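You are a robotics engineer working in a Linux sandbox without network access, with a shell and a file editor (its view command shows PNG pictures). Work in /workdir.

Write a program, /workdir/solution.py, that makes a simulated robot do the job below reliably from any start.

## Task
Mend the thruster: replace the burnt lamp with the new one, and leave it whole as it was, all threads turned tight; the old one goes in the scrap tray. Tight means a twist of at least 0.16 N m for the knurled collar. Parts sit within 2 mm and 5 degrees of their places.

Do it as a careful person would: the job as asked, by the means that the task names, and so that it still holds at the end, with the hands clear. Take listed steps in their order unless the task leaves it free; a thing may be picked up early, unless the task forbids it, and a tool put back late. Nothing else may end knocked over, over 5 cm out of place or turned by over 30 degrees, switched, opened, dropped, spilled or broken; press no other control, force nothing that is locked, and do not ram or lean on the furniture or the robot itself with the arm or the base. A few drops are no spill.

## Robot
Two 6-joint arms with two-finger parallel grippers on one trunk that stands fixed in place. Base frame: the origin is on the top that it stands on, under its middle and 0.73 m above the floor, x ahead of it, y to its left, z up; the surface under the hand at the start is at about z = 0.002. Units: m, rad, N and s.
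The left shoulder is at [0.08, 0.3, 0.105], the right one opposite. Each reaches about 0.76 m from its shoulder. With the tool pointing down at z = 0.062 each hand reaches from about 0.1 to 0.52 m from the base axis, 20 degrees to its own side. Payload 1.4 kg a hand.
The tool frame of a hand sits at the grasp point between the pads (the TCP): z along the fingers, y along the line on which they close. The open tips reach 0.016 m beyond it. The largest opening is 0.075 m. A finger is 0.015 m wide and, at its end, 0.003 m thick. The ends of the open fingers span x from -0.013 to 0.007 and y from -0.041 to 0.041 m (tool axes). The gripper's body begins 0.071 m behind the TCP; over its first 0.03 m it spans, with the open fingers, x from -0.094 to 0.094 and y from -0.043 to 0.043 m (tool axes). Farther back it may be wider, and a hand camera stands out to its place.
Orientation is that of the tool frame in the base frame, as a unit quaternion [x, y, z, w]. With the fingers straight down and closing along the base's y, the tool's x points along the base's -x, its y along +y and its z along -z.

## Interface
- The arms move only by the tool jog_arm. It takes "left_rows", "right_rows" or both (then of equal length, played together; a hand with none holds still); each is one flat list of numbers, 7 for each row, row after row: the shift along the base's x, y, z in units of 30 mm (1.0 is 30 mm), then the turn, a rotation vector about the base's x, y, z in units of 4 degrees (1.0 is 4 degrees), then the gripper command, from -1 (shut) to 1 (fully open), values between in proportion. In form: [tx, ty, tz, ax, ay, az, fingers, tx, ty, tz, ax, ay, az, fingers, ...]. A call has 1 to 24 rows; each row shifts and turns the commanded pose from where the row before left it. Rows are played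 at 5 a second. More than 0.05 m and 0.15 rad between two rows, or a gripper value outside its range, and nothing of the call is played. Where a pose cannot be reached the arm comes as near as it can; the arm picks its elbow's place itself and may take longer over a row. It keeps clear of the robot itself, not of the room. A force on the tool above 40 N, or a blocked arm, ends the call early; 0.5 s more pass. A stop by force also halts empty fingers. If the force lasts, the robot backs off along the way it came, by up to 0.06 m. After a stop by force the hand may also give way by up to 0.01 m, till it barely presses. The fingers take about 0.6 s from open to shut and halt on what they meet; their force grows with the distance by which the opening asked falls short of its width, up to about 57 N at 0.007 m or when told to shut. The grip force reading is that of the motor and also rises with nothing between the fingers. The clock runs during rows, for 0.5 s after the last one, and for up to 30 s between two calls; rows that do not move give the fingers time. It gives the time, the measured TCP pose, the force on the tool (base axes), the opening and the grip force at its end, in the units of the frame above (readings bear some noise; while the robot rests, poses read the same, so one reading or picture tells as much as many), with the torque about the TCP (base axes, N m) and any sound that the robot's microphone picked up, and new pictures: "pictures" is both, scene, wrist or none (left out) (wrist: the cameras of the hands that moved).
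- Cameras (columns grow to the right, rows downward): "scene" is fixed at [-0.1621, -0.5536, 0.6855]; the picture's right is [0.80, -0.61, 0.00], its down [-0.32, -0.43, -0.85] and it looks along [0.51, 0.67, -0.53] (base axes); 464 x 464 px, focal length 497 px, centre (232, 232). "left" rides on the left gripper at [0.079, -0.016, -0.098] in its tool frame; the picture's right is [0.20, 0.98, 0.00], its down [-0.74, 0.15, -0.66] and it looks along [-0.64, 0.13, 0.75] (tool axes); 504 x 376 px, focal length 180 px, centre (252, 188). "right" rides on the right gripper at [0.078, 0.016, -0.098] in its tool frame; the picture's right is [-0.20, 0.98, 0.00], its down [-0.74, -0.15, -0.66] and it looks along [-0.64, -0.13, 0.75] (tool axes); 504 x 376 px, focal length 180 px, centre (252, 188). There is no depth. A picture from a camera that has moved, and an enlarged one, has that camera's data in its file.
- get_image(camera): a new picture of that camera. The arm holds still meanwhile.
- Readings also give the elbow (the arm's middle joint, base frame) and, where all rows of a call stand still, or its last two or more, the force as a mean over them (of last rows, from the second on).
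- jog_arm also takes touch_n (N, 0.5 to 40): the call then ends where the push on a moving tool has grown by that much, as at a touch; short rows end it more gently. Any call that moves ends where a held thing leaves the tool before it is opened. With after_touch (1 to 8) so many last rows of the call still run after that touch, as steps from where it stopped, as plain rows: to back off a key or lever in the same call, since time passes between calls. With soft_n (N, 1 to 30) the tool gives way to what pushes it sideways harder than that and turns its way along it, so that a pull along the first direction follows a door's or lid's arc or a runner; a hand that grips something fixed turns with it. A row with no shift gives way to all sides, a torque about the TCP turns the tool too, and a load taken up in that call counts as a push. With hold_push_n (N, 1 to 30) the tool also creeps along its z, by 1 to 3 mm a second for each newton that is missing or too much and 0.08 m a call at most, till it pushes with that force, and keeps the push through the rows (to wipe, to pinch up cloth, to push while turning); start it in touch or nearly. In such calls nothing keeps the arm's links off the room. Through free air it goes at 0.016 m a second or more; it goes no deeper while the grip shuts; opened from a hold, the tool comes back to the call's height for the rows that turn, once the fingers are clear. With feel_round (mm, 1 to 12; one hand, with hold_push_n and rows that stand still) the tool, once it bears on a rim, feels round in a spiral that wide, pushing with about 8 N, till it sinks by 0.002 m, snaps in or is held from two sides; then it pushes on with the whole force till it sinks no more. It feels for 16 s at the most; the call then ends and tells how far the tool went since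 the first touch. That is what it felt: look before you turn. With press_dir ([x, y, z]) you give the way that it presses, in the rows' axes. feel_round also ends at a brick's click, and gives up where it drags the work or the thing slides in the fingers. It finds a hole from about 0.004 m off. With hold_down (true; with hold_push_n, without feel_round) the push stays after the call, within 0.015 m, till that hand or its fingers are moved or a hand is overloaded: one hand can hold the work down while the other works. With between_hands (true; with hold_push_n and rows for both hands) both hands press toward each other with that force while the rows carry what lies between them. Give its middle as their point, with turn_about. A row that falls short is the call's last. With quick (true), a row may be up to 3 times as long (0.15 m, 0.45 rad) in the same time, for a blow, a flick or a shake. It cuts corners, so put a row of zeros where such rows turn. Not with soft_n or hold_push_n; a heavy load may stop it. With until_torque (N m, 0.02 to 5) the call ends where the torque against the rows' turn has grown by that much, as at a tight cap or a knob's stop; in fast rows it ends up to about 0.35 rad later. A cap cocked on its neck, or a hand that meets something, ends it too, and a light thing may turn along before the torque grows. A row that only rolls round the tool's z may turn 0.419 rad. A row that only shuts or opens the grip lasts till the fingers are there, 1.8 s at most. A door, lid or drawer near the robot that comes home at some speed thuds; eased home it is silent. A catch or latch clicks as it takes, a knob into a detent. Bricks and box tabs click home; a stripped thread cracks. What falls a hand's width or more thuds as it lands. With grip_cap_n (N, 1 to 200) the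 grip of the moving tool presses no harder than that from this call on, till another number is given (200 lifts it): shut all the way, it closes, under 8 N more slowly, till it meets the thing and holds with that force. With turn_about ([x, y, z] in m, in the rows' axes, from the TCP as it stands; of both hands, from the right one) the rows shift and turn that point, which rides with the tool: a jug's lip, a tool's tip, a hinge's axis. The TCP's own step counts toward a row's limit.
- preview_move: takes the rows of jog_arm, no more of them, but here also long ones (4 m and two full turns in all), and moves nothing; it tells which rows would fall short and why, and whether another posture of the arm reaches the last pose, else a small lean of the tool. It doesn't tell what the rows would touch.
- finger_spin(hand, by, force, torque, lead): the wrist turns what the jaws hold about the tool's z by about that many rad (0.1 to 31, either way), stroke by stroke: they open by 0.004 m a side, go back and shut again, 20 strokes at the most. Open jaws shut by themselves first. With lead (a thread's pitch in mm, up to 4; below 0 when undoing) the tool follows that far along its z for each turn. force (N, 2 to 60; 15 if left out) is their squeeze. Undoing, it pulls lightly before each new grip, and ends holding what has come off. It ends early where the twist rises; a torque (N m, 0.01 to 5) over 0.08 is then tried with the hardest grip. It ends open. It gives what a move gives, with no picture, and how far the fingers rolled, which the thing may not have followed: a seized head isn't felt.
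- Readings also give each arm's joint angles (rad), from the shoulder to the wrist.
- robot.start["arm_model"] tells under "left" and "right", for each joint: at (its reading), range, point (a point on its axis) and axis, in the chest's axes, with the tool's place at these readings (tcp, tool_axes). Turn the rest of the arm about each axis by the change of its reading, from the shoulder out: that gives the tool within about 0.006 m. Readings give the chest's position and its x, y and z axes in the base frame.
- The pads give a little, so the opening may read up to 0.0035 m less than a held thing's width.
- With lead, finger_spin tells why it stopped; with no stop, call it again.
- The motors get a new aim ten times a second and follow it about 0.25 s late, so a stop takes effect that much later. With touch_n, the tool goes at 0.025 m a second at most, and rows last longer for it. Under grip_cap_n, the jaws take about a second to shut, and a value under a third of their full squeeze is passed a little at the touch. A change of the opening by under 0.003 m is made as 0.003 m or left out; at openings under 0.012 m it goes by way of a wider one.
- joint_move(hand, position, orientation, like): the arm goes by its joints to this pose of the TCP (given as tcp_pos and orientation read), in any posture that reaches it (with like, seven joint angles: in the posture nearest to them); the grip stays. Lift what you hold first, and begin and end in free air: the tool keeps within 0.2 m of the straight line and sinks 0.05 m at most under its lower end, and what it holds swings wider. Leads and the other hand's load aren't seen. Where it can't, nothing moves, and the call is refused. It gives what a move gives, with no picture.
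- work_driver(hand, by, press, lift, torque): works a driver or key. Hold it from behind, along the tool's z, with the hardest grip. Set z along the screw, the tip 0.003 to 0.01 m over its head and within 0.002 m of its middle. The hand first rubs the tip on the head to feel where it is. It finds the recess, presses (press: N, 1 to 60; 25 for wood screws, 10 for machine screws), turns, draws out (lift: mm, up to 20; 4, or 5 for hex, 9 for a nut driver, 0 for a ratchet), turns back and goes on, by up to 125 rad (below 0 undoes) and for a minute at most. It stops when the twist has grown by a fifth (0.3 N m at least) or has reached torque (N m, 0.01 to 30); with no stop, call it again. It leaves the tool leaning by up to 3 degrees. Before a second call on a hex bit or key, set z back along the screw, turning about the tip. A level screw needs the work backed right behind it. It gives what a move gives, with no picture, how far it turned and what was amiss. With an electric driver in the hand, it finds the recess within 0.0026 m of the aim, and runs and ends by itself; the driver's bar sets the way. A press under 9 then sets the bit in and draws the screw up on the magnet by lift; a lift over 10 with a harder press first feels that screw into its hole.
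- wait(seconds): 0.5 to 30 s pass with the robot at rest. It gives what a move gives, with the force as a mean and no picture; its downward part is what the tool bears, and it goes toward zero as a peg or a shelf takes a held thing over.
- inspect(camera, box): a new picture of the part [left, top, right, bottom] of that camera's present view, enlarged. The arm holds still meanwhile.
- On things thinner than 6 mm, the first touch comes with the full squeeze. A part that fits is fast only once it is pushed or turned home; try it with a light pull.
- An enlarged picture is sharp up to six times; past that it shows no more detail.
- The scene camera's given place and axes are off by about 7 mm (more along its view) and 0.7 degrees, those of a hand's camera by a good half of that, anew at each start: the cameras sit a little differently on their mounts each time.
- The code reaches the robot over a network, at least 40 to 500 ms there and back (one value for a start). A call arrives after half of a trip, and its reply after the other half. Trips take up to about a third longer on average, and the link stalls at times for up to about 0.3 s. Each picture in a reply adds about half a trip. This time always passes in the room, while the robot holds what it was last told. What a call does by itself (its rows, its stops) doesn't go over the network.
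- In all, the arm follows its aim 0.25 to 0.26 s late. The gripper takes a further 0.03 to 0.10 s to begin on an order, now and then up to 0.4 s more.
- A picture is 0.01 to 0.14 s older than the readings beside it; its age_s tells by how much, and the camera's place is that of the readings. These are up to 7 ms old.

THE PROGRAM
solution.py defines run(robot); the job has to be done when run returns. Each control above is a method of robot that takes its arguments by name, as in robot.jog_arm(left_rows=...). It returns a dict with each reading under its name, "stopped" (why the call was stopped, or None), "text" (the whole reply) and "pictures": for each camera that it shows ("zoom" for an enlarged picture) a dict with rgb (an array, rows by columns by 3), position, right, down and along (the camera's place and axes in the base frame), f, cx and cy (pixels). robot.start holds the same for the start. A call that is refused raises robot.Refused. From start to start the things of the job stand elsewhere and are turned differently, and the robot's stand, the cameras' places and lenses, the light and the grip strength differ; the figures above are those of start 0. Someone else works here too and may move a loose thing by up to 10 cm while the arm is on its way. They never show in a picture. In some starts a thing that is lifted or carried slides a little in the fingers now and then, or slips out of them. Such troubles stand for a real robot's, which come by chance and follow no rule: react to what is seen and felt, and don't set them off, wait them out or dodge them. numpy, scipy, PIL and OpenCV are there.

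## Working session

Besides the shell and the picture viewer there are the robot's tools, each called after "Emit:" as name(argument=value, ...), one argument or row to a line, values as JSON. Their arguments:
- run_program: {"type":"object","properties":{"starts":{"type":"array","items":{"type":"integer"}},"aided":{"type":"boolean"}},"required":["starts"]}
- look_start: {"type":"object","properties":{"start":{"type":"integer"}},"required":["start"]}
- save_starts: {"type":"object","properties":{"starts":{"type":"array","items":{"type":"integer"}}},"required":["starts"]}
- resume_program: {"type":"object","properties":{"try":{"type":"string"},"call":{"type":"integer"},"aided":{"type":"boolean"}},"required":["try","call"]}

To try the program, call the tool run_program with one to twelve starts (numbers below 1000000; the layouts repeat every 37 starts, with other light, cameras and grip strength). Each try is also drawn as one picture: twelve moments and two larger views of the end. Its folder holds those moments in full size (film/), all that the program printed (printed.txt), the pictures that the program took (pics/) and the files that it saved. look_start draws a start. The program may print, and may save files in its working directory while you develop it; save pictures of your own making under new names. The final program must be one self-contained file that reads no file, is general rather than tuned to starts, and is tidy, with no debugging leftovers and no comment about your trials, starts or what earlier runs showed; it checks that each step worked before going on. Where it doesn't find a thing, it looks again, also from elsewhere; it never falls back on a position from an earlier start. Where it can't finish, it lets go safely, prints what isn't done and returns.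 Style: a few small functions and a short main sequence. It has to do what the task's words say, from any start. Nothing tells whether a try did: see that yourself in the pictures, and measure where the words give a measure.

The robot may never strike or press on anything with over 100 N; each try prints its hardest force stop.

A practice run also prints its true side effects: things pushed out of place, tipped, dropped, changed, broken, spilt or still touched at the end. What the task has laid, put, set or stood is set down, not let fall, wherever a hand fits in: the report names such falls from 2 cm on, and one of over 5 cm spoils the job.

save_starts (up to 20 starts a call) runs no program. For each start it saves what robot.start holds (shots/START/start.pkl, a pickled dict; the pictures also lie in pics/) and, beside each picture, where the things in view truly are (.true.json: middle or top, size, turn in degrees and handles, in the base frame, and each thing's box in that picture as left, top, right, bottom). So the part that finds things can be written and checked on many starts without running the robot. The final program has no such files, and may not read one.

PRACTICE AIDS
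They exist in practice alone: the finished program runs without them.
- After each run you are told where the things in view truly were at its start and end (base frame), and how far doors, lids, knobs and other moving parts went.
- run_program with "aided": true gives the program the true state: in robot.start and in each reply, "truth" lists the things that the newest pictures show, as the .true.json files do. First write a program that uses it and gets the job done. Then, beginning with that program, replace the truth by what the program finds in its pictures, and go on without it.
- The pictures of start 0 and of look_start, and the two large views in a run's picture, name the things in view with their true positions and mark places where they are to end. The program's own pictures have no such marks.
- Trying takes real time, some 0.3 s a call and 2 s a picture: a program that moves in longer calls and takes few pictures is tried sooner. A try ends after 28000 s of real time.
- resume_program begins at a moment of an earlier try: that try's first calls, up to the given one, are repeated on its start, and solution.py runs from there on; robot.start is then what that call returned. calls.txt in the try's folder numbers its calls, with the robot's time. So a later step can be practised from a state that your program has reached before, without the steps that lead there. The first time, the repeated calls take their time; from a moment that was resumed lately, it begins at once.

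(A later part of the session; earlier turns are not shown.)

```bash
cd /workdir; sed -n 1,420p dev/prog.py
```

```text
"""Replaces the thruster's burnt lamp, with the left arm.

The arm's readings are off by degrees, so the hand camera takes its bearings from the ruling of the cutting mat.
The round parts are measured by laying their outlines on enlarged pictures, both at rest and in the hand.
A pose is a 4 x 4 matrix; that of a part sits at the middle of its foot, that of the neck at its top.
"""
from collections import namedtuple
from operator import itemgetter

import cv2
import numpy as np
from scipy.optimize import least_squares
from scipy.spatial.transform import Rotation as Rot

MAT_Z, CELL, NECK_Z, TRAY_FLOOR_Z, TRAVEL_Z = 0.002, 0.01, 0.114, 0.0065, 0.178
UP = np.array([0.0, 0.0, 1.0])
PLAN = np.dstack(np.meshgrid(np.arange(0.05, 0.62, 0.002), np.arange(-0.2, 0.48, 0.002), 0.0, indexing="ij"))

# The hand, in the tool's axes. It leans outward at work, since the wrist can't point it straight down that high.
CAMERA_AT = np.array([0.0786, -0.0164, -0.0975])
CAMERA_AXES = Rot.from_quat([-0.2722, -0.2212, 0.5913, 0.7262]).as_matrix()
TIP_CORNER, PAD = np.array([0.005, 0.0015, 0.016]), np.array([0, 0, 0.016])
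HULL = np.array([(x, y, z) for x in np.linspace(-0.094, 0.094, 9) for y in (-0.045, 0, 0.045) for z in (-0.071, -0.13)]
                + [(x, y, -0.19) for x in (-0.08, 0) for y in (-0.04, 0.04)]
                + [t * CAMERA_AT + (1 - t) * PAD for t in (0.2, 0.4, 0.6, 0.8)])
OPEN, LEAN, LEANS = 0.075, np.radians(15), np.radians(range(-50, 51, 10))
WRIST, STRETCH, ELBOW = np.array([0, 0, -0.2]), 0.458, 0.075

# Where the hand goes to look round: distance and bearing from the shoulder, and spin.
LOOKOUTS = [(0.2, -5, 0), (0.2, -25, 0), (0.23, -55, 0), (0.3, -25, 0), (0.3, 0, 0), (0.22, -40, 90), (0.33, -45, 70),
            (0.32, -55, 0), (0.36, -35, 0), (0.3, -15, -70), (0.2, -20, -70), (0.17, 0, 0), (0.17, -20, 60)]

# Colours as log red/green, log blue/green and log brightness, each less the mat's, and how far they may stray.
RED = (1.3, -0.39, -0.2), (0.4, 0.25, 0.9)
ORANGE = (0.87, -1.0, -0.1), (0.3, 0.45, 0.9)
BRASS = (0.55, -1.2, -0.3), (0.25, 0.4, 0.9)
GREEN = (-0.55, -0.75, -0.75), (0.4, 0.3, 0.7)
CREAM = (0.33, -0.65, 0.55), (0.25, 0.45, 0.6)
PALE = (0.29, -0.35, 0.4), (0.2, 0.2, 0.7)
SOOT = (0.42, -0.5, -1.1), (0.25, 0.25, 0.6)

# Sections of the round parts, as (radius, height) from the foot's inside round the outside to the top's inside.
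LAMP = np.array([(0, 0), (9.95, 0), (9.95, 18.05), (9.7, 18.6), (0, 18.6)]) / 1000
CAGE = np.array([(10.5, 5), (10.5, 0), (15.05, 0), (15.05, 13.95), (13, 13.95)]) / 1000
DOME = np.array([(16.5, 5), (16.5, 0), (21.05, 0), (21.05, 3), (18.05, 3)]
                + [(18.05 * np.cos(a), 18.3 + 16.8 * np.sin(a)) for a in np.radians(range(0, 91, 5))]) / 1000
COLLAR = np.array([(22.3, 5), (22.3, 0), (27.5, 0), (27.5, 13.9), (26, 15.5), (18.25, 15.5), (18.25, 13)]) / 1000
HEAD = np.r_[COLLAR[:5], [(0.01805, 0.0155)], DOME[5:] + [0, 0.0075]]
NECK = np.array([(0, -8.1), (22, -8.1), (22, -1.1), (21, 0), (10.25, 0), (10.25, -5)]) / 1000

# colours: by the height at which they show; grip: the pads' ends over the foot; seat: the foot over the neck's top in
# the whole thruster; rests: the tilts at which the part can lie when it has toppled.
Part = namedtuple("Part", "profile radius height colours grip seat rests")
PARTS = {
    "neck": Part(NECK, 0.022, 0, {-0.003: BRASS}, 0, 0, ()),
    "head": Part(HEAD, 0.0275, 0.043, {0.026: ORANGE}, 0, -0.0075, ()),
    "burnt lamp": Part(LAMP, 0.01, 0.0186, {0.01: SOOT}, 0.0115, -0.0083, (90,)),
    "new lamp": Part(LAMP, 0.01, 0.0186, {0.003: GREEN, 0.018: CREAM}, 0.012, -0.0083, (90, 180)),
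    "cage": Part(CAGE, 0.015, 0.022, {0.01: PALE}, 0.005, 0, (90, 170)),
    "dome": Part(DOME, 0.021, 0.035, {0.018: ORANGE}, 0.009, 0, (156,)),
    "collar": Part(COLLAR, 0.0275, 0.0155, {0.015: PALE}, 0.004, -0.0075, (90, 180)),
}
# The heights over the neck at which a part's foot is still well clear, and only just clear, of a close fit.
APPROACH = {"new lamp": (0.02, 0.003), "cage": (0.02, 0.013), "dome": (0.03, 0.018), "collar": (0.042, 0.008)}
THREAD = 0.006
SHARE = itemgetter(1)


class Trouble(Exception):
    """The job can't go on."""


class Missed(Exception):
    """A part is not where the hand needs it; the step has to begin again."""


# ---------------------------------------------------------------- geometry

def turn(rotvec):
    return Rot.from_rotvec(rotvec).as_matrix()


def frame(place, axes=np.eye(3)):
    pose = np.eye(4)
    pose[:3, :3], pose[:3, 3] = axes, place
    return pose


def camera_pose(picture):
    axes = np.transpose([picture["right"], picture["down"], picture["along"]])
    return frame(picture["position"], Rot.from_matrix(axes).as_matrix())


def apply(pose, points):
    return np.asarray(points) @ pose[:3, :3].T + pose[:3, 3]


def gap(a, b):
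    """The shift and the turn that lead from one pose to another."""
    return np.r_[b[:3, 3] - a[:3, 3], Rot.from_matrix(b[:3, :3] @ a[:3, :3].T).as_rotvec()]


def moved(pose, step):
    step = np.r_[step, 0, 0, 0]
    return frame(pose[:3, 3] + step[:3], turn(step[3:6]) @ pose[:3, :3])


def apart(a, b):
    return np.linalg.norm(np.asarray(a)[..., :2] - np.asarray(b)[..., :2], axis=-1)


def tilt(pose):
    return np.arccos(np.clip(pose[2, 2], -1, 1))


def resting(part, place, axes=np.eye(3)):
    """The pose of a part that is turned like this and touches a level top, with its middle over this place."""
    drop = np.r_[part.profile, [(0, part.height)]] @ [np.hypot(*axes[:2, 2]), -axes[2, 2]]
    return frame(place + UP * drop.max() - axes[:, 2] * [1, 1, 0] * part.height / 2, axes)


def toppled(part, place):
    """The ways in which a part may lie at this place."""
    return [resting(part, place, turn(UP * heading) @ turn([0, angle, 0])) for angle in np.radians(part.rests)
            for heading in np.linspace(0, 2 * np.pi, int(24 * np.sin(angle) + 1), endpoint=False)]


def jostled(pose, hinge):
    """Poses near this one: higher, lower and tipped about the hinge."""
    return [moved(pose, [0, 0, rise, *angle * hinge]) for rise in np.linspace(-0.009, 0.009, 7)
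            for angle in np.radians([0, -10, 10, -20, 20])]


# ---------------------------------------------------------------- pictures

def blur(image, sigma):
    return cv2.GaussianBlur(np.asarray(image, np.float32), (0, 0), sigma)


def lookup(image, uv):
    uv = uv.astype(np.float32)
    return cv2.remap(image, uv[..., 0], uv[..., 1], cv2.INTER_LINEAR)


def peaks(values, places, spacing, least):
    """The places of the three highest peaks, the highest first."""
    top = (values == cv2.dilate(values, np.ones((spacing, spacing)))) & (values > least)
    return places[top][np.argsort(-values[top])[:3]]


class View:
    """A picture and the pose of its camera."""

    def __init__(self, picture, pose):
        self.rgb, self.f, self.pose = picture["rgb"], picture["f"], pose
        self.centre = np.array([picture["cx"], picture["cy"]]) - 0.5
        self.size = np.array(self.rgb.shape[1::-1])

    def ray(self, uv):
        return self.pose[:3, :3] @ np.r_[(uv - self.centre) / self.f, 1]

    def pixel(self, points):
        local = (np.asarray(points) - self.pose[:3, 3]) @ self.pose[:3, :3]
        return local[..., :2] / np.maximum(local[..., 2:], 1e-3) * self.f + self.centre

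    def sample(self, image, points):
        return lookup(np.asarray(image, np.float32), self.pixel(points))

    def mat(self):
        r, g, b = np.moveaxis(blur(self.rgb, 1.5), -1, 0)
        return (b > 1.22 * r) & (b > 1.06 * g) & (g > 1.04 * r) & (b > 30)

    def likeness(self, colour):
        logs = np.log(blur(self.rgb, 0.6) + 8)
        r, g, b = np.moveaxis(logs - np.median(logs[self.mat()], axis=0), -1, 0)
        return np.exp(-(((np.dstack([r - g, b - g, (r + g + b) / 3]) - colour[0]) / colour[1]) ** 2).sum(-1))


def fit_to_ruling(view, origin):
    """Refines the view's pose on the mat's ruling; origin is a crossing of two bold lines.
    Returns how far the bold lines lie from where origin puts them, or None without a sure fit."""
    mask = cv2.erode(view.mat().astype(np.float32), np.ones((5, 5)))
    grey = np.log(view.rgb.sum(-1) + 30.0)
    lines = mask * np.clip(grey - blur(grey * mask, view.f / 45) / (blur(mask, view.f / 45) + 1e-6), -0.15, 0.25)
    ahead = (view.pose[:3, 3] + 0.3 * view.pose[2, 3] * view.pose[:3, 2])[:2]
    middle = origin + np.round((ahead - origin) / (5 * CELL)) * 5 * CELL
    ticks = np.arange(-240, 240) * CELL / 8
    offsets = np.meshgrid(ticks, ticks, indexing="ij")
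    plane = np.dstack([offsets[0] + middle[0], offsets[1] + middle[1], 0 * offsets[0] + MAT_Z])
    k, nodes = 2 * np.pi / CELL, plane[4::8, 4::8]

    def phase(step, where):
        eye, rays = view.pose[:3, 3] + step[:3], (nodes[where] - view.pose[:3, 3]) @ turn(step[3:]).T
        return k * (eye + rays * (MAT_Z - eye[2]) / rays[:, 2:] - nodes[where])[:, :2]

    for rough in (True, True, False, False):
        flat, seen = view.sample(lines, plane), view.sample(mask, plane)
        good = blur(seen, 6)[4::8, 4::8] > 0.6
        if good.sum() < 60:
            return None
        waves = np.dstack([(blur(flat * np.cos(k * a), 7) - 1j * blur(flat * np.sin(k * a), 7))[4::8, 4::8] * good
                           for a in offsets])
        if rough:  # the change of phase between neighbouring cells doesn't wrap round
            i, j = np.nonzero(good[:-1, :-1])
            near, far = (np.r_[i, i], np.r_[j, j]), (np.r_[i + 1, i], np.r_[j, j + 1])
            wave = waves[far] * waves[near].conj()
            weight, first = np.abs(wave) ** 0.5, np.zeros(6)
            miss = lambda s: np.r_[(weight * (phase(s, far) - phase(s, near) - np.angle(wave))).ravel(), 100 * s[:2]]
        else:
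            wave = waves[good]
            wave = wave / np.maximum(np.abs(wave), np.percentile(np.abs(wave), 70) + 1e-9)
            mean = np.angle(wave.sum(0))
            weight, first = np.abs(wave), np.r_[mean / k, 0, 0, 0, 0]
            miss = lambda s: (weight * (phase(s, good) - mean - np.angle(wave / np.exp(1j * mean)))).ravel()
        weight = np.minimum(weight / (np.percentile(weight, 70) + 1e-9), 1)
        fit = least_squares(miss, first, loss="cauchy", f_scale=0.05 if rough else 0.15, x_scale=[0.2] * 3 + [1] * 3)
        view.pose = moved(view.pose, fit.x)
    if (np.abs(wave.sum(0)) < 0.85 * np.abs(wave).sum(0)).any():
        return None
    flat, inner = view.sample(blur(lines, 1.3), plane), cv2.erode(np.float32(seen > 0.9), np.ones((7, 7)))
    fifths = lambda image: image[::8].sum(1).reshape(-1, 5).sum(0)
    ridges = [fifths((2 * f - np.roll(f, 3, 0) - np.roll(f, -3, 0)) * w) / (fifths(w) + 1)
              for f, w in ((flat, inner), (flat.T, inner.T))]
    return ((np.argmax(np.multiply(ridges, [1.15, 1, 1, 1, 1]), axis=1) + 2) % 5 - 2) * CELL


def fingertip(view, point):
    """The line of sight to the dark fingertip near this point; nan where it merges with what lies behind it."""
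    blue = cv2.resize(blur(view.rgb[..., 2], 0.7), None, fx=4, fy=4, interpolation=cv2.INTER_CUBIC)
    rows, columns = (np.indices(blue.shape) - 1.5) / 4
    tip = view.pixel(point) + [0, 15]
    for reach in (60, 14):
        near = (abs(columns - tip[0]) < reach) & (abs(rows - tip[1]) < reach)
        dark = near & (blue <= np.percentile(blue[near], [4, 60]).mean())
        _, labels, stats, _ = cv2.connectedComponentsWithStats(dark.astype(np.uint8))
        finger = labels == 1 + stats[1:, 4].argmax()
        top = rows[finger].min()
        tip = np.array([columns[finger & (rows < top + 2.5)].mean(), top])
    return view.ray(tip) if top > rows[near].min() + 3 else np.full(3, np.nan)


def eye_from(sightings, tips):
    """The camera's place on the hand, once each fingertip has been sighted alike against two backgrounds."""
    rays = []
    for seen in np.swapaxes(sightings, 0, 1):
        alike = max(np.linalg.norm(seen[:, None] - seen, axis=-1) < 0.002, key=np.sum)
        if alike.sum() < 2:
            return None
        rays.append(seen[alike].mean(0))
    depth, miss = np.linalg.lstsq(np.c_[-rays[0], rays[1]], tips[1] - tips[0], rcond=None)[:2]
    return tips.mean(0) - depth @ rays / 2 if miss.sum() < 0.003 ** 2 else None


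def hidden(profile, points, eye):
    """Which points, given like the eye in a part's axes, lie behind that part."""
    outer = profile[profile[:, 0].argmax():profile[:, 1].argmax() + 1]
    way = (eye - points) / np.linalg.norm(eye - points, axis=1, keepdims=True)
    path = points[:, None] + way[:, None] * np.geomspace(0.001, 0.08, 50)[:, None]
    solid = np.interp(path[..., 2], outer[:, 1], outer[:, 0], left=0, right=0)
    return (np.hypot(path[..., 0], path[..., 1]) < solid - 0.0002).any(1)


def outline(profile, eye):
    """Points on a round part's rims and flanks as the eye sees them, with their directions, in the part's axes."""
    bearing, distance = np.arctan2(eye[1], eye[0]), np.hypot(*eye[:2])
    ring = lambda r, z, a: np.c_[r * np.cos(a + bearing), r * np.sin(a + bearing), z + 0 * a]
    sides = np.diff(profile, axis=0)
    ways, points, tangents = sides / np.linalg.norm(sides, axis=1, keepdims=True), [], []
    for (r, z), side, last, way in zip(profile[1:], sides[1:], ways, ways[1:]):
        n = round(np.hypot(*side) * 1000)
        a = np.linspace(0, 2 * np.pi, int(r * 6000), endpoint=False)
        facing = [dz * (distance * np.cos(a) - r) > dr * (eye[2] - z) for dr, dz in (last, way)]
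        a = a[(facing[0] != facing[1]) | (last @ way < 0.98)]
        points.append(ring(r, z, a))
        tangents.append(ring(1, 0, a + np.pi / 2))
        grazing = (r + (eye[2] - z) * way[0] / way[1]) / distance if way[1] > 0 else 1
        for sign in (-1, 1) if n and abs(grazing) < 1 else ():
            t, a = (np.arange(n) + 0.5) / n, np.full(n, sign * np.arccos(grazing))
            points.append(ring(r + side[0] * t, z + side[1] * t, a))
            tangents.append(ring(*way, a))
    return np.vstack(points), np.vstack(tangents)


def trace(view, profile, pose, others):
    """An outline as far as the view shows it: its points in the part's axes, their pixels and normals."""
    eye = view.pose[:3, 3]
    points, tangents = outline(profile, apply(np.linalg.inv(pose), eye))
    uv = view.pixel(apply(pose, points))
    along = view.pixel(apply(pose, points + 1e-4 * tangents)) - uv
    seen = ((uv > 2) & (uv < view.size - 3)).all(1)
    for other, place in [(profile, pose), *others]:
        back = np.linalg.inv(place)
        seen &= ~hidden(other, apply(back @ pose, points), apply(back, eye))
    normals = along[:, ::-1] * [1, -1] / np.linalg.norm(along, axis=1, keepdims=True)
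    return points[seen], uv[seen], normals[seen]


def edges(view, sigma, uv, normals):
    """The change of colour across an outline at the pixels uv[point, trial]; the mat's ruling doesn't count."""
    soft = blur(np.sqrt(view.rgb + 10.0) * 20, sigma)
    amid_mat = cv2.erode(cv2.dilate(np.float32(view.mat()), np.ones((9, 9))), np.ones((19, 19)))
    across, down = (lookup(cv2.Sobel(soft, cv2.CV_32F, *way) / 8, uv) for way in ((1, 0), (0, 1)))
    nx, ny = normals.T[:, :, None, None]
    square, aslant = np.linalg.norm([across * nx + down * ny, down * nx - across * ny], axis=-1)
    return np.maximum(square - 0.7 * aslant, 0) * sigma * (1 - lookup(amid_mat, uv))


def snap(view, profile, guess, others, loose):
    """Draws an outline onto the nearest edges; only a loose part may rise or tilt.
    Returns its pose and the share of the outline that was found."""
    posed = lambda s: moved(guess, [*0.01 * s[:3] * [1, 1, loose], *0.1 * loose * guess[:3, :2] @ s[3:]])
    pose, step = guess, np.zeros(5)
    for window in (5, 3, 2, 1.5):
        points, uv, normals = trace(view, profile, pose, others)
        if len(points) < 40:
            return guess, 0
        offsets = np.arange(-window, window + 0.01, 0.125)
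        strength = edges(view, 1.0, uv[:, None] + normals[:, None] * offsets[:, None], normals)
        best = (strength * np.exp(-0.5 * (offsets / window) ** 2 * (window > 2))).argmax(1)
        peak = strength.max(1) * (best > 0) * (best < len(offsets) - 1)
        goal, weight = uv + normals * offsets[best, None], np.clip(peak / 4 - 0.4, 0, 1)
        miss = lambda s: ((view.pixel(apply(posed(s), points)) - goal) * normals).sum(1)
        step = least_squares(lambda s: np.r_[weight * miss(s), 0.5 * s], step, loss="cauchy", f_scale=0.25 * window).x
        pose = posed(step)
    return pose, np.mean(np.minimum(3 * weight, 1) * (abs(miss(step)) < 0.8))


def rough_fits(view, profile, guess, reach, others):
    """The poses within reach of the guess at which an outline about meets the picture's edges, and how well."""
    points, _, normals = trace(view, profile, guess, others)
    if len(points) < 40:
        return []
    ticks = np.linspace(-reach, reach, 49)
    shifts = np.dstack(np.meshgrid(ticks, ticks, 0))
    pace = max(1.5, reach / 24 * view.f / np.linalg.norm(guess[:3, 3] - view.pose[:3, 3]))
    strength = edges(view, pace, view.pixel(apply(guess, points)[:, None] + shifts.reshape(-1, 3)), normals)
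    match = (strength / (strength + 6)).mean(0).reshape(49, 49)
    return [(moved(guess, top[:3]), top[3]) for top in peaks(match, np.dstack([shifts, match]), 5, 0.7 * match.max())]


def fit_part(view, profile, guesses, reach, others, loose):
    """The pose near any of the guesses that suits the picture best, and the share of its outline that was found."""
    rough = sorted((fit for guess in guesses for fit in rough_fits(view, profile, guess, reach, others)), key=SHARE)
    return max((snap(view, profile, start, others, loose) for start, _ in [(guesses[0], 0)] + rough[-8:]), key=SHARE)


def believable(view, part, guess, pose, share):
    """Whether a fit is sure enough, and leaves the part on the level where it was guessed. A fit that topples it
    needs more, and a sight of its rims: seen edge-on, an outline is a mere box, which any corner suits."""
    before, after = (p[2, 3] - resting(part, 0 * UP, p[:3, :3])[2, 3] for p in (guess, pose))
    sight = pose[:3, 3] - view.pose[:3, 3]
    edge_on = abs(sight @ pose[:3, 2]) < 0.15 * np.linalg.norm(sight)
    sure = share >= 0.5 and not edge_on if tilt(pose) > tilt(guess) + 0.5 else share >= 0.4
    return sure and abs(after - before) < 0.012


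def coloured_spots(view, part, z, cells):
    """The places, among these cells of PLAN, where patches of the part's colours and size suggest that it stands or
    lies at this height. Islands, which have mat or tray all round them, count most."""
    ground = view.sample(view.mat() | (view.likeness(RED) > 0.2), PLAN + UP * (z + part.height / 2))
    _, labels, boxes, _ = cv2.connectedComponentsWithStats(np.uint8(ground < 0.5))
    islands = (boxes[labels, 2:4].max(-1) * 0.002 < 2 * (part.radius + part.height)) & (z < NECK_Z / 2)
    flats = [view.sample(view.likeness(colour), PLAN + UP * (z + height)) for height, colour in part.colours.items()]
    patches = np.min([blur(flat, part.radius * 300) - blur(flat, part.radius * 900) for flat in flats], 0)
    merit = patches + blur(islands * (1 + 4 * sum(flats)), part.radius * 400)
    return peaks(merit, PLAN + UP * z, 15, np.where(cells, 0.03, np.inf))


def green_end_down(view, pose):
    """The new lamp's outline fits either way round: turns its pose so that the green end is the foot."""
    part = PARTS["new lamp"]
    ends = apply(pose, [0 * UP, part.height * UP])
    near = np.linalg.norm(ends - view.pose[:3, 3], axis=1).argmin()
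    r, g, b = view.sample(blur(view.rgb, 3), ends[None])[0, near]
    return pose if (g > 1.25 * r) == (near == 0) else pose @ frame(part.height * UP, turn([np.pi, 0, 0]))


def tray_in(view):
    """The middle of the tray's floor, if the view shows the whole tray."""
    red = view.sample(view.likeness(RED), PLAN + UP * 0.013) > 0.3
    for blob in cv2.findContours(red.astype(np.uint8), cv2.RETR_EXTERNAL, cv2.CHAIN_APPROX_NONE)[0]:
        (column, row), sides, _ = cv2.minAreaRect(blob)
        if 0.072 < min(sides) * 0.002 < 0.125 and 0.092 < max(sides) * 0.002 < 0.145:
            return PLAN[round(row), round(column)] + UP * TRAY_FLOOR_Z
    return None


# ---------------------------------------------------------------- the arm

class Arm:
    """The arm's kinematics."""

    def __init__(self, model, chest):
        self.used = np.any(model["axis"], axis=1)
        axes, points, self.home, self.range = (np.array(model[k])[self.used] for k in ("axis", "point", "at", "range"))
        self.axes, self.points = axes / np.linalg.norm(axes, axis=1, keepdims=True), points + chest
        self.tool = frame(np.add(model["tcp"], chest), Rot.from_matrix(np.transpose(model["tool_axes"])).as_matrix())

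    def chain(self, q):
        pose, links = np.eye(4), []
        for axis, point, angle in zip(self.axes, self.points, q - self.home):
            links.append((pose[:3, :3] @ axis, apply(pose, point)))
            axes = turn(axis * angle)
            pose = pose @ frame(point - axes @ point, axes)
        return pose @ self.tool, links

    def pose(self, q):
        return self.chain(q)[0]

    def motors(self, q):
        return np.array([point for _, point in self.chain(q)[1]])

    def joints(self, pose, q):
        for _ in range(30):
            now, links = self.chain(q)
            jacobian = np.array([np.r_[np.cross(axis, now[:3, 3] - point), axis] for axis, point in links]).T
            step = np.linalg.solve(jacobian, gap(now, pose))
            q = q + step * min(1, 0.4 / (np.abs(step).max() + 1e-12))
            q[2] = max(q[2], 0.5)  # the elbow keeps its bend
            if np.abs(step).max() < 1e-4:
```

```bash
cd /workdir; sed -n 420,800p dev/prog.py
```

```text
            if np.abs(step).max() < 1e-4:
                break
        return q


class Hand:
    """The left hand in the mat's frame. q are the joints as read, aim as commanded; bias makes either true."""

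    def __init__(self, robot):
        self.robot, self.arm = robot, Arm(robot.start["arm_model"]["left"], robot.start["chest position"])
        self.shoulder, self.mount = self.arm.points[0, :2], frame(CAMERA_AT, CAMERA_AXES)
        self.lens, self.origin = robot.start["pictures"]["left"], None
        self.bias, self.jaws, self.idle, self.held_width, self.blocked = np.zeros(6), 1.0, 0.0, 0.0, False
        self.read(robot.start)
        self.aim, self.camera_to_tool = self.q, np.linalg.inv(camera_pose(self.lens)) @ self.pose

    def read(self, reply):
        pose = frame(reply["left_tcp_pos"], Rot.from_quat(reply["left_orientation"]).as_matrix())
        self.q = self.arm.joints(pose, np.array(reply["left_joint angles"])[self.arm.used])
        self.width, self.force, self.torque = reply["left_width"], reply["left_force"][2], reply["left_ft_torque"][2]

    @property
    def pose(self):
        return self.arm.pose(self.q + self.bias)

    @property
    def goal(self):
        return self.arm.pose(self.aim + self.bias)

    def stance(self, place, spin=0.0, lean=LEAN):
        """The pose with the pads' ends at this place, leaning outward and then spun about the vertical."""
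        out = place[:2] - self.shoulder
        axes = turn(UP * (np.arctan2(out[1], out[0]) + spin)) @ turn([0, np.pi - lean, 0])
        return frame(place - axes @ PAD, axes)

    def overhead(self, pose):
        """The way-point over a pose: high enough to clear the thruster, and not too near the shoulder."""
        pad = apply(pose, PAD)
        outward = (pad[:2] - self.shoulder) * max(0, 0.17 / apart(pad, self.shoulder) - 1)
        return moved(pose, [*outward, max(0, TRAVEL_Z - pad[2])])

    def route(self, pose):
        """The stops on the way to a pose: over the thruster if it is far, unwinding the hand if it is a wide turn."""
        shift, spin = np.linalg.norm(gap(self.pose, pose).reshape(2, 3) * [[1, 1, 0], [1, 1, 1]], axis=1)
        stops = [self.overhead(self.pose), self.overhead(pose)] if shift > 0.02 or spin > 0.5 else []
        if spin > 1.6:
            stops.insert(1, self.stance((apply(stops[0], PAD) + apply(stops[1], PAD)) / 2))
        return stops + [pose]

    def too_far(self, pose):
        return np.linalg.norm(apply(pose, WRIST) - [*self.shoulder, self.arm.points[1, 2]]) > STRETCH

    def can_reach(self, pose):
        if self.too_far(pose):
            return False
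        q = self.arm.joints(pose, self.arm.home) - self.bias
        return (q > self.arm.range[:, 0] + 0.03).all() and (q < self.arm.range[:, 1] - 0.03).all()

    def reach(self, pose, near):
        """The joint readings for this pose; the tool leans farther outward where the arm's limits demand it."""
        q = near + self.bias
        for _ in range(300):
            if not self.too_far(pose):
                q = self.arm.joints(pose, q)
                if q[3] - self.bias[3] < self.arm.range[3, 1] - 0.015:
                    return q - self.bias
            out = np.r_[apply(pose, WRIST)[:2] - self.shoulder, 0]
            pose = moved(pose, np.r_[0, 0, 0, 0.005 * np.cross(out, UP) / np.linalg.norm(out)])
        raise Trouble("a place is out of reach")

    def rows(self, poses, fine=True):
        """A row for each pose, or several for a long step if they are to be fine, and the aim at their end."""
        rows, aim = [], self.aim
        for pose in poses:
            last, aim = self.arm.pose(aim), self.reach(pose, aim)
            step = gap(last, self.arm.pose(aim))
            n = fine * int(max(np.linalg.norm(step[:3]) / 0.04, np.linalg.norm(step[3:]) / 0.14)) + 1
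            rows += [*step[:3] / n / 0.03, *np.degrees(step[3:]) / n / 4, self.jaws] * n
        return [float(x) for x in rows], aim

    def meets_body(self, pose):
        """Asks the robot whether the arm would come within a centimetre of its own body on the way down to a pose."""
        pose = moved(pose, [*0.01 * (self.shoulder - pose[:2, 3]) / apart(self.shoulder, pose[:2, 3]), -0.003])
        rows, _ = self.rows(self.route(moved(pose, UP * 0.04)) + [pose], fine=False)
        return "robot's body" in self.robot.preview_move(left_rows=rows)["text"]

    def follow(self, poses, rest=0, **options):
        """Goes through the poses and rests for some rows. Returns whether the arm got through."""
        rows, self.aim = self.rows(poses)
        rows += [0.0, 0.0, 0.0, 0.0, 0.0, 0.0, float(self.jaws)] * rest
        for first in range(0, len(rows), 7 * 24):
            reply = self.robot.jog_arm(left_rows=rows[first:first + 7 * 24], pictures="none", **options)
            self.read(reply)
            slipped = self.width < self.held_width - 0.005
            if slipped or reply["stopped"] or "out of reach" in reply["text"]:
                self.aim, self.blocked = self.q, "left the tool" not in reply["text"]
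                if slipped:
                    self.grip(self.held_width + 0.013)
                    raise Missed("it slipped out of the fingers")
                return False
        return True

    def move(self, pose, pace=0.025):
        start, self.aim = self.pose, self.q
        step = gap(start, pose)
        n = int(max(np.linalg.norm(step[:3]) / pace, np.linalg.norm(step[3:]) / 0.11)) + 1
        through = self.follow([moved(start, step * (i + 1) / n) for i in range(n)], rest=1)
        self.idle += 0.2 * through * (self.force - self.idle)
        return through

    def travel(self, pose):
        for stop in self.route(pose):
            for tries in range(3):
                if np.abs(gap(self.pose, stop)).max() < 0.002 or self.move(stop):
                    break
                if self.blocked or tries == 2:
                    raise Trouble("the arm was stopped on its way")

    def swing(self, centre, angle, rise=0.0, **options):
        """Turns the hand about the vertical through centre; it rises during the first rows."""
        start, n = moved(self.goal, -centre), int(abs(angle) / 0.12) + 1
        return self.follow([frame(centre + UP * rise * min(1, i / 3), turn(UP * angle * i / n)) @ start
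                            for i in range(1, n + 1)], **options)

    def settle(self, pose, within=0.0007, watch=False):
        """Makes up for what the soft joints fall short, unless something is in the way.
        The joints' play doesn't show in their readings, so for a close fit the camera has to watch."""
        for _ in range(10):
            if watch:
                self.look()
            miss = gap(self.pose, pose)
            there = np.hypot(*miss[:2]) < within and abs(miss[2]) < 0.001 and np.linalg.norm(miss[3:]) < 0.015
            if there or self.force > self.idle + 8:
                return
            self.follow([moved(self.goal, 0.8 * miss)])

    def steer(self, pose, step, patience=2):
        """Goes straight up or down to the pose, step by step, till something bears against it so many times.
        Returns the height that is left."""
        way = np.sign(gap(self.pose, pose)[2])
        load = way * (self.idle - self.force)
        for _ in range(60):
            miss = gap(self.pose, pose)
            if way * miss[2] < 0 or patience == 0:
                break
            ahead = 0 if load > 3 else way * min(step, max(0.002, way * miss[2] / 2))
            if not self.follow([moved(self.goal, np.r_[0.5 * miss[:2], ahead, 0.3 * miss[3:]])]):
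                break
            load = way * (self.idle - self.force)
            patience -= load > 3 and way * (miss[2] - gap(self.pose, pose)[2]) < 0.0007
        return way * gap(self.pose, pose)[2]

    def grip(self, width, force=20):
        self.jaws, self.held_width = 2 * min(width, OPEN) / OPEN - 1, 0.0
        self.follow([], rest=4, grip_cap_n=force)

    def view(self, picture):
        self.q = self.arm.joints(camera_pose(picture) @ self.camera_to_tool, self.q)
        return View(picture, self.pose @ self.mount)

    def look(self):
        """A whole picture; where it shows enough of the mat, it corrects the hand's pose."""
        view = self.view(self.robot.get_image(camera="left")["pictures"]["left"])
        off = fit_to_ruling(view, np.zeros(2) if self.origin is None else self.origin)
        view.sure = off is not None
        if not view.sure:
            view.pose = self.pose @ self.mount
            return view
        if self.origin is None:
            self.origin, off = off, 0
        view.pose[:2, 3] -= off
        self.bias = self.arm.joints(view.pose @ np.linalg.inv(self.mount), self.q + self.bias) - self.q
        return view

    def zoom(self, points):
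        """An enlarged picture that takes in these points."""
        whole = View(self.lens, self.pose @ self.mount)
        uv = whole.pixel(points)
        half = whole.size / 2 * np.clip((np.ptp(uv, axis=0) / whole.size).max(), 1 / 6, 1)
        middle = np.clip((uv.min(0) + uv.max(0)) / 2, half, whole.size - half)
        box = [round(x) for x in np.r_[middle - half, middle + half]]
        return self.view(self.robot.inspect(camera="left", box=box)["pictures"]["zoom"])

    def find_eye(self, sightings):
        """Adds a sighting of the fingertips to the earlier ones. Returns the camera's place, if they tell it."""
        view = self.zoom(apply(self.pose, [PAD + [0, y, 0] for y in (-0.06, 0.06)]))
        view.pose = frame(CAMERA_AT, CAMERA_AXES)
        tips = (TIP_CORNER + [0, self.width / 2, 0]) * [[1, -1, 1], [1, 1, 1]]
        sightings.append([fingertip(view, tip) for tip in tips])
        return eye_from(sightings, tips)


# ---------------------------------------------------------------- the bench

class Bench:
    """Where the things are: at has the parts' poses, stack names those on the thruster, hold is the held one's pose
    in the tool's axes, and bare marks the cells of PLAN that were seen as bare mat."""

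    def __init__(self, hand):
        self.hand, self.at, self.tray = hand, {}, None
        self.stack, self.held, self.hold = ["neck", "burnt lamp", "cage", "dome", "collar"], None, None
        self.bare = np.zeros(PLAN.shape[:2], bool)

    def place(self, name):
        return self.at[name][:3, 3]

    def seat(self, name):
        return self.place("neck") + UP * PARTS[name].seat

    def lying(self):
        return [name for name in self.at if self.place(name)[2] < NECK_Z / 2]

    def move_thruster(self, place):
        for name in self.stack:
            self.at[name] = frame([*place[:2], self.place(name)[2] if name in self.at else NECK_Z + PARTS[name].seat])

    def measure(self, name, reach=0.005, guess=None, loose=False, rivals=()):
        """Looks for a part near its last place or a guess, and notes where it is. Returns whether it was there.
        Where the guess fits poorly, the rivals are tried, and for a loose part the poses next to it."""
        hand, part = self.hand, PARTS[name]
        if self.held:
            self.at[self.held] = hand.pose @ self.hold
        guess = self.at[name] if guess is None else guess
        rim = (part.radius + reach) * np.array([(np.cos(a), np.sin(a), 0) for a in np.arange(0, 6.2, 0.5)])
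        view = hand.zoom(apply(guess, np.r_[rim - UP * 0.004, rim + UP * (part.height + 0.002)]))
        others = [(PARTS[other].profile, pose) for other, pose in self.at.items()
                  if other != name and apart(pose[:3, 3], guess[:3, 3]) < 0.08]
        pose, share = fit_part(view, part.profile, [guess], reach, others, loose)
        rivals = [*rivals, *jostled(guess, hand.pose[:3, 1])] if loose else rivals
        if rivals and share < 0.52:
            pose, share = max((pose, share), fit_part(view, part.profile, rivals, reach, others, True), key=SHARE)
        if not believable(view, part, guess, pose, share):
            return False
        self.at[name] = pose
        if name == self.held:
            self.hold = np.linalg.inv(hand.pose) @ pose
        elif name == "new lamp" and (loose or rivals):
            self.at[name] = green_end_down(view, pose)
        return True

    def corners(self):
        """The near right and the far left corner of the mat, with a margin. The leaflet and the wall stand there."""
        rows, columns = self.bare.sum(1), self.bare.sum(0)
        mat = PLAN[rows > rows.max() / 5][:, columns > columns.max() / 5, :2]
        return mat[0, 0] - 0.05, mat[-1, -1] + 0.05

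    def vacant(self, name):
        """The cells of PLAN, short of the leaflet and the wall, that no other part takes."""
        others = [apart(PLAN, self.place(other)) > 0.024 for other in self.lying() if other != name]
        return np.all([(PLAN[..., :2] < self.corners()[1]).all(-1), *others], axis=0)

    def room(self, pose):
        """How far the hand, and its camera's line of sight, stay from all but the things between the fingers."""
        hull, (near, far) = apply(pose, HULL), self.corners()
        lying = [(self.place(name), 0.03, 0.05) for name in self.lying()] + [(self.tray, 0.06, 0.03)]
        neck = self.place("neck")
        columns = [(neck, 0.03, 0.165), (neck, 0.06, 0.04), (self.hand.shoulder, 0.045, 0.2)]
        columns += [column for column in lying if apart(column[0], apply(pose, PAD)) > 0.025]
        gaps = [apart(hull[hull[:, 2] < top], middle).min(initial=1) - radius for middle, radius, top in columns]
        return min(*gaps, *far - hull[:, :2].max(0), hull[hull[:, 2] < 0.1, 1].min(initial=1) - near[1])

    def ease(self, pose):
        """The room for the whole arm, up to 25 mm, on its way down to a pose on the bench; -1 where it can't go."""
        hand = self.hand
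        if apply(pose, HULL)[:, 2].min() < 0.009 or not all(map(hand.can_reach, (pose, moved(pose, UP * 0.035)))):
            return -1
        low, high = (hand.arm.motors(hand.reach(stop, hand.arm.home)) for stop in (pose, hand.overhead(pose)))
        elbow = self.corners()[1][1] - ELBOW - max(low[2, 1], high[2, 1])
        wrist = max(apart(low[4], self.place("neck")) - 0.1, 3 * (low[4, 2] - 0.175))
        return min(self.room(pose), elbow, wrist, 0.025)

    def best_spin(self, place):
        """The hand's spin for work at this place."""
        spins = np.radians(range(-105, 106, 15)) if place[2] < NECK_Z / 2 else [0]
        return max(spins, key=lambda spin: self.ease(self.hand.stance(place + UP * 0.005, spin)) - 0.003 * abs(spin))

    def lose(self, name):
        """Forgets where a part is, so that it will be searched for; the collar can't stray from its thread."""
        if name != "collar" or name not in self.stack:
            self.at.pop(name, None)
            self.stack = [other for other in self.stack if other != name]

    def see_held(self):
        """Measures the held part. Returns whether it sits in the fingers about as it was meant to."""
        meant = np.linalg.inv(self.hand.stance(UP * PARTS[self.held].grip))
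        return (self.measure(self.held, 0.005, loose=True) and -0.0025 < self.hold[2, 3] - meant[2, 3] < 0.005
                and np.linalg.norm(self.hold[:3, 2] - meant[:3, 2]) < 0.14)

    def carrying(self, place, spin=0.0, lean=None):
        """The hand's pose that has the held part's foot at this place.
        Unless the hand's lean is given, it rights the part as far as it safely can."""
        axes = self.hand.stance(place, spin, LEAN if lean is None else lean)[:3, :3]
        if lean is None:
            axes = turn(np.clip(np.cross(axes @ self.hold[:3, 2], UP), -0.25, 0.25)) @ axes
        return frame(place - axes @ self.hold[:3, 3], axes)

    def lookouts(self):
        """Views of the bench from one place after another."""
        for radius, *angles in LOOKOUTS:
            bearing, spin, lean = np.radians([*angles, 12])
            out = radius * np.array([np.cos(bearing), np.sin(bearing)])
            self.hand.travel(self.hand.stance(np.r_[self.hand.shoulder + out, 0.185], spin, lean))
            view = self.hand.look()
            if view.sure:
                self.bare |= view.sample(view.mat(), PLAN + UP * MAT_Z) > 0.5
                yield view

    def spot_thruster(self, view, name):
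        """Tries the places at which the view shows the colour of the thruster's topmost part."""
        spots = coloured_spots(view, PARTS[name], NECK_Z + PARTS[name].seat, self.vacant(name))
        found = any(self.measure(name, 0.014, frame(spot)) for spot in spots)
        if found:
            self.move_thruster(self.at.pop(name)[:3, 3])
        return found

    def spot(self, view, name):
        """Tries the places at which the view shows a loose part's colours, and then the thruster's top."""
        part = PARTS[name]
        for spot in coloured_spots(view, part, MAT_Z, self.vacant(name)):
            if self.tray is not None and apart(spot, self.tray) < 0.04:
                spot[2] = TRAY_FLOOR_Z
            if self.measure(name, 0.014, frame(spot), rivals=toppled(part, spot) if "neck" in self.at else ()):
                return True
        if "neck" not in self.at:
            return False
        neck = self.place("neck")
        aloft = [neck] if name == "collar" else coloured_spots(view, part, NECK_Z, apart(PLAN, neck) < 0.02)
        return any(self.measure(name, 0.014, frame(spot), True, toppled(part, spot)) for spot in aloft)

    def search(self, name):
        spot = self.spot_thruster if name == "head" or name in self.stack else self.spot
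        if not any(spot(view, name) for view in self.lookouts()):
            raise Trouble(f"the {name} is nowhere to be seen")

    def search_tray(self):
        self.tray = next((tray for tray in map(tray_in, self.lookouts()) if tray is not None), None)
        if self.tray is None:
            raise Trouble("the scrap tray is nowhere to be seen")

    def free_spots(self):
        """Places on the bare mat with room for a part and the hand, the best and nearest to the thruster first."""
        bare = cv2.morphologyEx(self.bare.astype(np.uint8), cv2.MORPH_CLOSE, np.ones((4, 4)))
        for name in set(self.at) - {self.held}:
            bare[apart(PLAN, self.place(name)) < 0.035] = 0
        bare[apart(PLAN, self.tray) < 0.06] = 0
        clear = cv2.distanceTransform(bare, cv2.DIST_L2, 5)[::5, ::5] * 0.002
        spots = PLAN[::5, ::5] + UP * MAT_Z
        usable = (clear > 0.04) & (abs(apart(spots, self.hand.shoulder) - 0.33) < 0.11)
        if not usable.any():
            raise Trouble("the mat has no room for a part")
        merits = [min(free, 0.055) + min(self.room(self.hand.stance(spot + UP * 0.005)), 0.04) / 2
                  - 0.05 * apart(spot, self.place("neck")) for spot, free in zip(spots[usable], clear[usable])]
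        return spots[usable][np.argsort(merits)[::-1]]


# ---------------------------------------------------------------- the job

def survey(bench):
    """Finds the camera's place on the hand, the thruster, the new lamp, the tray and the bare mat."""
    hand, sightings, eye = bench.hand, [], None
    hand.move(hand.stance(np.r_[hand.pose[:2, 3], 0.195], lean=np.radians(20)))
    for count, view in enumerate(bench.lookouts(), 1):
        if "neck" not in bench.at:
            bench.spot_thruster(view, "head")
        if "new lamp" not in bench.at:
            bench.spot(view, "new lamp")
        if bench.tray is None:
            bench.tray = tray_in(view)
        eye = hand.find_eye(sightings)
        if count > 3 and eye is not None and bench.tray is not None and {"neck", "new lamp"} <= set(bench.at):
            hand.mount = frame(eye, CAMERA_AXES)
            hand.look()
            return
    raise Trouble("not all of them are to be seen")


def close_in(bench, name, grasp):
    """Brings the open fingers round a part, looking at it on the way."""
    hand, part = bench.hand, PARTS[name]
    grasp, clear = moved(grasp, -bench.place(name)), part.height + 0.008 - part.grip
    over = lambda rise: moved(grasp, bench.place(name) + UP * rise)
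```

```bash
cd /workdir; sed -n 800,1135p dev/prog.py
```

```text
    over = lambda rise: moved(grasp, bench.place(name) + UP * rise)
    hand.travel(over(max(0.04, clear + 0.015)))
    hand.grip(2 * part.radius + 0.018)
    for rise, reach in ((clear, 0.014), (0.004, 0.006), (0, 0.005)):
        hand.look()
        if not bench.measure(name, reach, loose=name == "collar" or name not in bench.stack):
            hand.move(moved(hand.pose, UP * 0.02))
            bench.search("head" if name == "collar" and name in bench.stack else name)
            raise Missed("it has moved")
        hand.move(over(rise), 0.01) if rise else hand.settle(over(0))


def shut_on(bench, name, force=20):
    hand, radius = bench.hand, PARTS[name].radius
    hand.grip(0, force)
    if not 1.5 * radius < hand.width < 2 * radius + 0.004:
        hand.grip(hand.width + 0.013)
        bench.lose(name)
        raise Missed("the fingers haven't shut on it")
    bench.held, bench.hold, hand.held_width = name, np.linalg.inv(hand.pose) @ bench.at[name], hand.width


def let_go(bench):
    name, bench.held = bench.held, None
    bench.at[name] = bench.hand.pose @ bench.hold
    bench.hand.grip(bench.hand.width + 0.013)


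def stroke_span(bench):
    """How far the hand can swing each way while it holds the collar."""
    hand, place = bench.hand, bench.seat("collar") + UP * (THREAD + 0.01)
    spans = np.radians([60, 50, 40, 30])
    return next((a for a in spans if all(hand.can_reach(hand.stance(place, s)) for s in (-a, a))), spans[-1])


def regrip(bench, spin, force=20):
    """Lets go of the collar, swings back and grips it anew. Returns how far it stands above its seat."""
    hand = bench.hand
    let_go(bench)
    axes = hand.stance(bench.place("collar"), spin)[:3, :3] @ hand.pose[:3, :3].T
    hand.swing(bench.place("collar"), Rot.from_matrix(axes).as_rotvec()[2])
    hand.look()
    if not bench.measure("collar", 0.008, frame([*bench.place("neck")[:2], bench.place("collar")[2]]), loose=True):
        raise Trouble("the collar can't be made out on the neck")
    bench.move_thruster(bench.place("collar"))
    hand.settle(hand.stance(bench.place("collar") + UP * PARTS["collar"].grip, spin), 0.001)
    shut_on(bench, "collar", force)
    return bench.place("collar")[2] - bench.seat("collar")[2]


def unscrew(bench):
    """Turns the collar, stroke by stroke, till a light pull lifts it."""
    hand, span, force = bench.hand, stroke_span(bench), 20
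    close_in(bench, "collar", hand.stance(bench.place("collar") + UP * PARTS["collar"].grip, -span))
    shut_on(bench, "collar", force)
    height = bench.place("collar")[2] - bench.seat("collar")[2]
    for _ in range(30):
        near_end = height + 0.002 * span / np.pi > THREAD - 0.0001
        hand.swing(bench.place("collar"), 2 * span, 0.003, **{"until_torque": 0.25} if near_end else {})
        if near_end and hand.steer(moved(hand.pose, UP * 0.007), 0.002) < 0.002:
            hand.swing(bench.place("collar"), -span)
            return
        before, height = height, regrip(bench, -span, force)
        force = 20 if height > before + 0.0002 else 35
    raise Trouble("the collar doesn't come off")


def lift(bench):
    hand, name = bench.hand, bench.held
    goal = bench.carrying(bench.place(name)) if name in bench.stack else hand.pose
    if hand.steer(moved(goal, UP * 0.035), 0.005) > 0.01:
        raise Trouble(f"the {name} is stuck")
    bench.stack = [other for other in bench.stack if other != name]
    bench.see_held()


def hover(bench, place):
    """Carries the held part over a place on the bench. Returns what the camera sees there."""
    bench.hand.travel(bench.hand.stance(place + UP * 0.095, bench.best_spin(place)))
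    return bench.hand.look()


def set_down(bench, place, spin, lean=None):
    """Lowers the held part onto a level top, upright unless the hand's lean is given."""
    hand, name, part = bench.hand, bench.held, PARTS[bench.held]

    def over(rise):
        pose = bench.carrying(place, spin, lean)
        return moved(pose, resting(part, place, (pose @ bench.hold)[:3, :3])[:3, 3] - place + UP * rise)

    hand.travel(over(0.02))
    hand.look()
    bench.see_held()
    if hand.steer(over(-0.002), 0.005) > 0.009:
        raise Trouble(f"something is in the way of the {name}")
    let_go(bench)
    hand.move(moved(hand.pose, UP * 0.05), 0.012)
    hand.look()
    axis = bench.at[name][:3, 2]
    rest = min(np.radians([0, *part.rests]), key=lambda angle: abs(angle - tilt(bench.at[name])))
    guess = resting(part, place, turn(UP * np.arctan2(axis[1], axis[0])) @ turn([0, rest, 0]))
    if not bench.measure(name, 0.012, guess, rest > 0, [bench.at[name], *toppled(part, place)]):
        bench.lose(name)


def bare_spot(bench, choose):
    """Carries the held part over the free spot that choose picks, having seen that it is still bare."""
    while True:
        place = choose(bench.free_spots())
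        view, near = hover(bench, place), apart(PLAN, place) < 0.028
        if view.sample(view.mat(), PLAN + UP * MAT_Z)[near].mean() > 0.93:
            return place
        bench.bare[near] = False


def park(bench):
    """Stands the held part on the bare mat."""
    place = bare_spot(bench, lambda spots: spots[0])
    set_down(bench, place, bench.best_spin(place))


def grasp_across(bench, name):
    """The grasp across a part, however it lies, from which the hand can turn it farthest toward upright."""
    hand, axis = bench.hand, bench.at[name][:3, 2]
    middle = bench.place(name) + axis * min(PARTS[name].profile[:, 1].max() / 2, 0.012)
    middle[2] = max(middle[2], MAT_Z + 0.012)
    grasps = [hand.stance(middle, spin, lean) @ frame([0.012 * max(-lean, 0), 0, 0.005])
              for spin in np.radians(range(-120, 121, 10)) for lean in LEANS[1:-1]]
    ups = [hand.stance(middle, 0, lean)[2, :3] for lean in LEANS[1:-1]]
    merit = lambda grasp: 200 * min(bench.ease(grasp), 0.008) + max(ups @ grasp[:3, :3].T @ axis) + 0.01 * tilt(grasp)
    for grasp in sorted((grasp for grasp in grasps if abs(axis @ grasp[:3, 1]) < 0.1), key=merit, reverse=True):
        if bench.ease(grasp) > -0.008 and not hand.meets_body(grasp):
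            return grasp
    raise Trouble(f"the hand can't get at the {name}")


def relocate(bench, name):
    """Takes a part that lies awkwardly to a free spot, and lays it down as near upright as the hand's lean allows."""
    hand, part = bench.hand, PARTS[name]
    close_in(bench, name, grasp_across(bench, name))
    shut_on(bench, name)
    lift(bench)

    def laying(place, spin, lean):
        axes = (hand.stance(place, spin, lean) @ bench.hold)[:3, :3]
        return bench.carrying(resting(part, place, axes)[:3, 3], spin, lean)

    def shortfall(lean):
        pose = laying(PLAN[0, 0] + UP * MAT_Z, 0, lean)
        rests, too_low = np.radians([0, *part.rests]), apply(pose, HULL)[:, 2].min() < 0.01
        return min(rests + 2 * abs(rests - tilt(pose @ bench.hold))) + 9 * too_low

    def merit(berth):
        place, spin = berth
        next_grasp = hand.stance(place + UP * 0.01, spin, -np.clip(lean, -0.69, 0.69))
        return 10 * min(bench.ease(laying(place, spin, lean)), 0.01) + min(bench.ease(next_grasp), 0.01)

    def best_berth(spots):
        return max(((place, spin) for place in spots for spin in np.radians(range(-100, 101, 20))), key=merit)

    lean = min(LEANS, key=shortfall)
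    place, spin = best_berth([bare_spot(bench, lambda spots: best_berth(spots[::len(spots) // 40 + 1])[0])])
    if bench.ease(laying(place, spin, lean)) < -0.008:
        raise Trouble(f"there is no room to right the {name}")
    set_down(bench, place, spin, lean)


def pick_up(bench, name):
    if name not in bench.at:
        bench.search(name)
    place = bench.place(name)
    grasp = bench.hand.stance(place + UP * PARTS[name].grip, bench.best_spin(place))
    if name not in bench.stack and (tilt(bench.at[name]) > 0.5 or bench.hand.meets_body(grasp)):
        relocate(bench, name)
        raise Missed("it lay awkwardly")
    if name == "collar" and name in bench.stack:
        unscrew(bench)
    else:
        close_in(bench, name, grasp)
        shut_on(bench, name)
    lift(bench)


def hover_over_tray(bench):
    for _ in range(4):
        tray = tray_in(hover(bench, bench.tray))
        if tray is None:
            bench.search_tray()
            continue
        shift, bench.tray = apart(tray, bench.tray), tray
        if shift < 0.015:
            return
    raise Trouble("the scrap tray can't be reached")


def scrap(bench):
    """Stands the held part in the tray and checks that it is there."""
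    name = bench.held
    hover_over_tray(bench)
    set_down(bench, bench.tray, bench.best_spin(bench.tray))
    if name not in bench.at:
        bench.search(name)
    if apart(bench.place(name), bench.tray) > 0.04:
        raise Missed("it is not in the tray")


def see_thruster(bench):
    """Measures the neck, or the dome where that hides it."""
    name = "dome" if "dome" in bench.stack else "neck"
    if not bench.measure(name, 0.012):
        bench.search(name)
        return False
    if name == "neck" or apart(bench.place(name), bench.place("neck")) > 0.002:
        bench.move_thruster(bench.place(name))
    return True


def lower_onto_neck(bench, rest):
    """Lowers the held part along the neck's axis till its foot rests so far over the neck's top.
    Where it catches, the next try aims a little to one side; where that doesn't help, it is put by for a new grip."""
    hand, name = bench.hand, bench.held
    clear, near = APPROACH[name]
    for tries in range(6):
        aside = 0.00015 * tries * np.array([np.cos(2.4 * tries), np.sin(2.4 * tries), 0])
        over = lambda height: bench.carrying(bench.place("neck") + aside + UP * height)
        hand.travel(over(clear))
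        hand.look()
        if not bench.see_held():
            break
        if see_thruster(bench):
            hand.settle(over(clear), 0.0012)
            hand.steer(over(near + 0.002), 0.003)
            hand.settle(over(near), 0.0005, watch=True)
            if hand.steer(over(rest - 0.002), 0.003, patience=5) < 0.004:
                return
            hand.steer(over(clear), 0.006)
    park(bench)
    raise Missed("it needs a better grip")


def mount(bench):
    """Seats the held part on the thruster and checks that it is centred."""
    hand, name = bench.hand, bench.held
    lower_onto_neck(bench, PARTS[name].seat)
    let_go(bench)
    hand.move(moved(hand.pose, UP * 0.045), 0.01)
    hand.look()
    if not bench.measure(name, guess=frame(bench.seat(name))) or apart(bench.place(name), bench.place("neck")) > 0.002:
        bench.lose(name)
        raise Missed("it is not on its seat")
    bench.stack.append(name)


def nip_up(bench, span, idle, twists):
    """Turns the collar in small steps, noting the twists. Returns whether it has come firmly to its stop."""
    for _ in range(int(2 * span / 0.07)):
        bench.hand.swing(bench.place("collar"), -0.07)
        twists.append(bench.hand.torque - idle)
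        if np.sum(np.array(twists) > 0.33) > 1 or np.sum(np.array(twists) > 0.2) > 6:
            return True
    return False


def screw_on(bench):
    """Sets the held collar on the thread and turns it tight."""
    hand, span, height = bench.hand, stroke_span(bench), THREAD
    lower_onto_neck(bench, PARTS["collar"].seat + THREAD)
    bench.stack.append("collar")
    bench.at["collar"] = hand.pose @ bench.hold
    hand.swing(bench.place("collar"), -span, until_torque=0.25)
    idle, twists = [hand.torque], []
    for _ in range(30):
        height = regrip(bench, span, 20 if height > 0.002 else 35)
        if height > 0.0011:
            hand.swing(bench.place("collar"), -2 * span, -0.002, until_torque=0.25)
            idle.append(hand.torque)
        elif nip_up(bench, span, np.median(idle), twists):
            let_go(bench)
            hand.move(moved(hand.pose, UP * 0.06), 0.01)
            return
    raise Trouble("the collar doesn't turn tight")


def carry(bench, name, deliver):
    """Picks a part up and delivers it; begins again where it has moved, slipped or come to sit askew."""
    for _ in range(12):
        try:
            pick_up(bench, name)
            return deliver(bench)
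        except Missed as miss:
            print(f"Once more for the {name}: {miss}.")
            if bench.held:
                bench.held = None
                bench.lose(name)
    raise Trouble(f"the {name} keeps getting away")


def withdraw(bench):
    """Sets down what the hand still carries and takes it clear of the work."""
    hand = bench.hand
    if bench.held and bench.held not in bench.stack:
        park(bench)
    hand.grip(hand.width + 0.013)
    hand.move(moved(hand.pose, UP * 0.03), 0.012)
    hand.move(hand.overhead(hand.pose), 0.012)


def attempt(bench, what, step, *arguments):
    try:
        step(bench, *arguments)
    except (Trouble, Missed, bench.hand.robot.Refused) as trouble:
        print(f"Can't {what}: {trouble}.")
        return False
    return True


STEPS = [
    ("find the thruster, the new lamp and the scrap tray", survey),
    ("take the collar off", carry, "collar", park),
    ("take the dome off", carry, "dome", park),
    ("take the cage off", carry, "cage", park),
    ("put the burnt lamp in the scrap tray", carry, "burnt lamp", scrap),
    ("put the new lamp in", carry, "new lamp", mount),
    ("put the cage back", carry, "cage", mount),
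    ("put the dome back", carry, "dome", mount),
    ("screw the collar tight", carry, "collar", screw_on),
]


def run(robot):
    bench = Bench(Hand(robot))
    for number, step in enumerate(STEPS):
        if not attempt(bench, *step):
            print("Not done:", "; ".join(left[0] for left in STEPS[number:]))
            break
    attempt(bench, "take the hand clear", withdraw)
```

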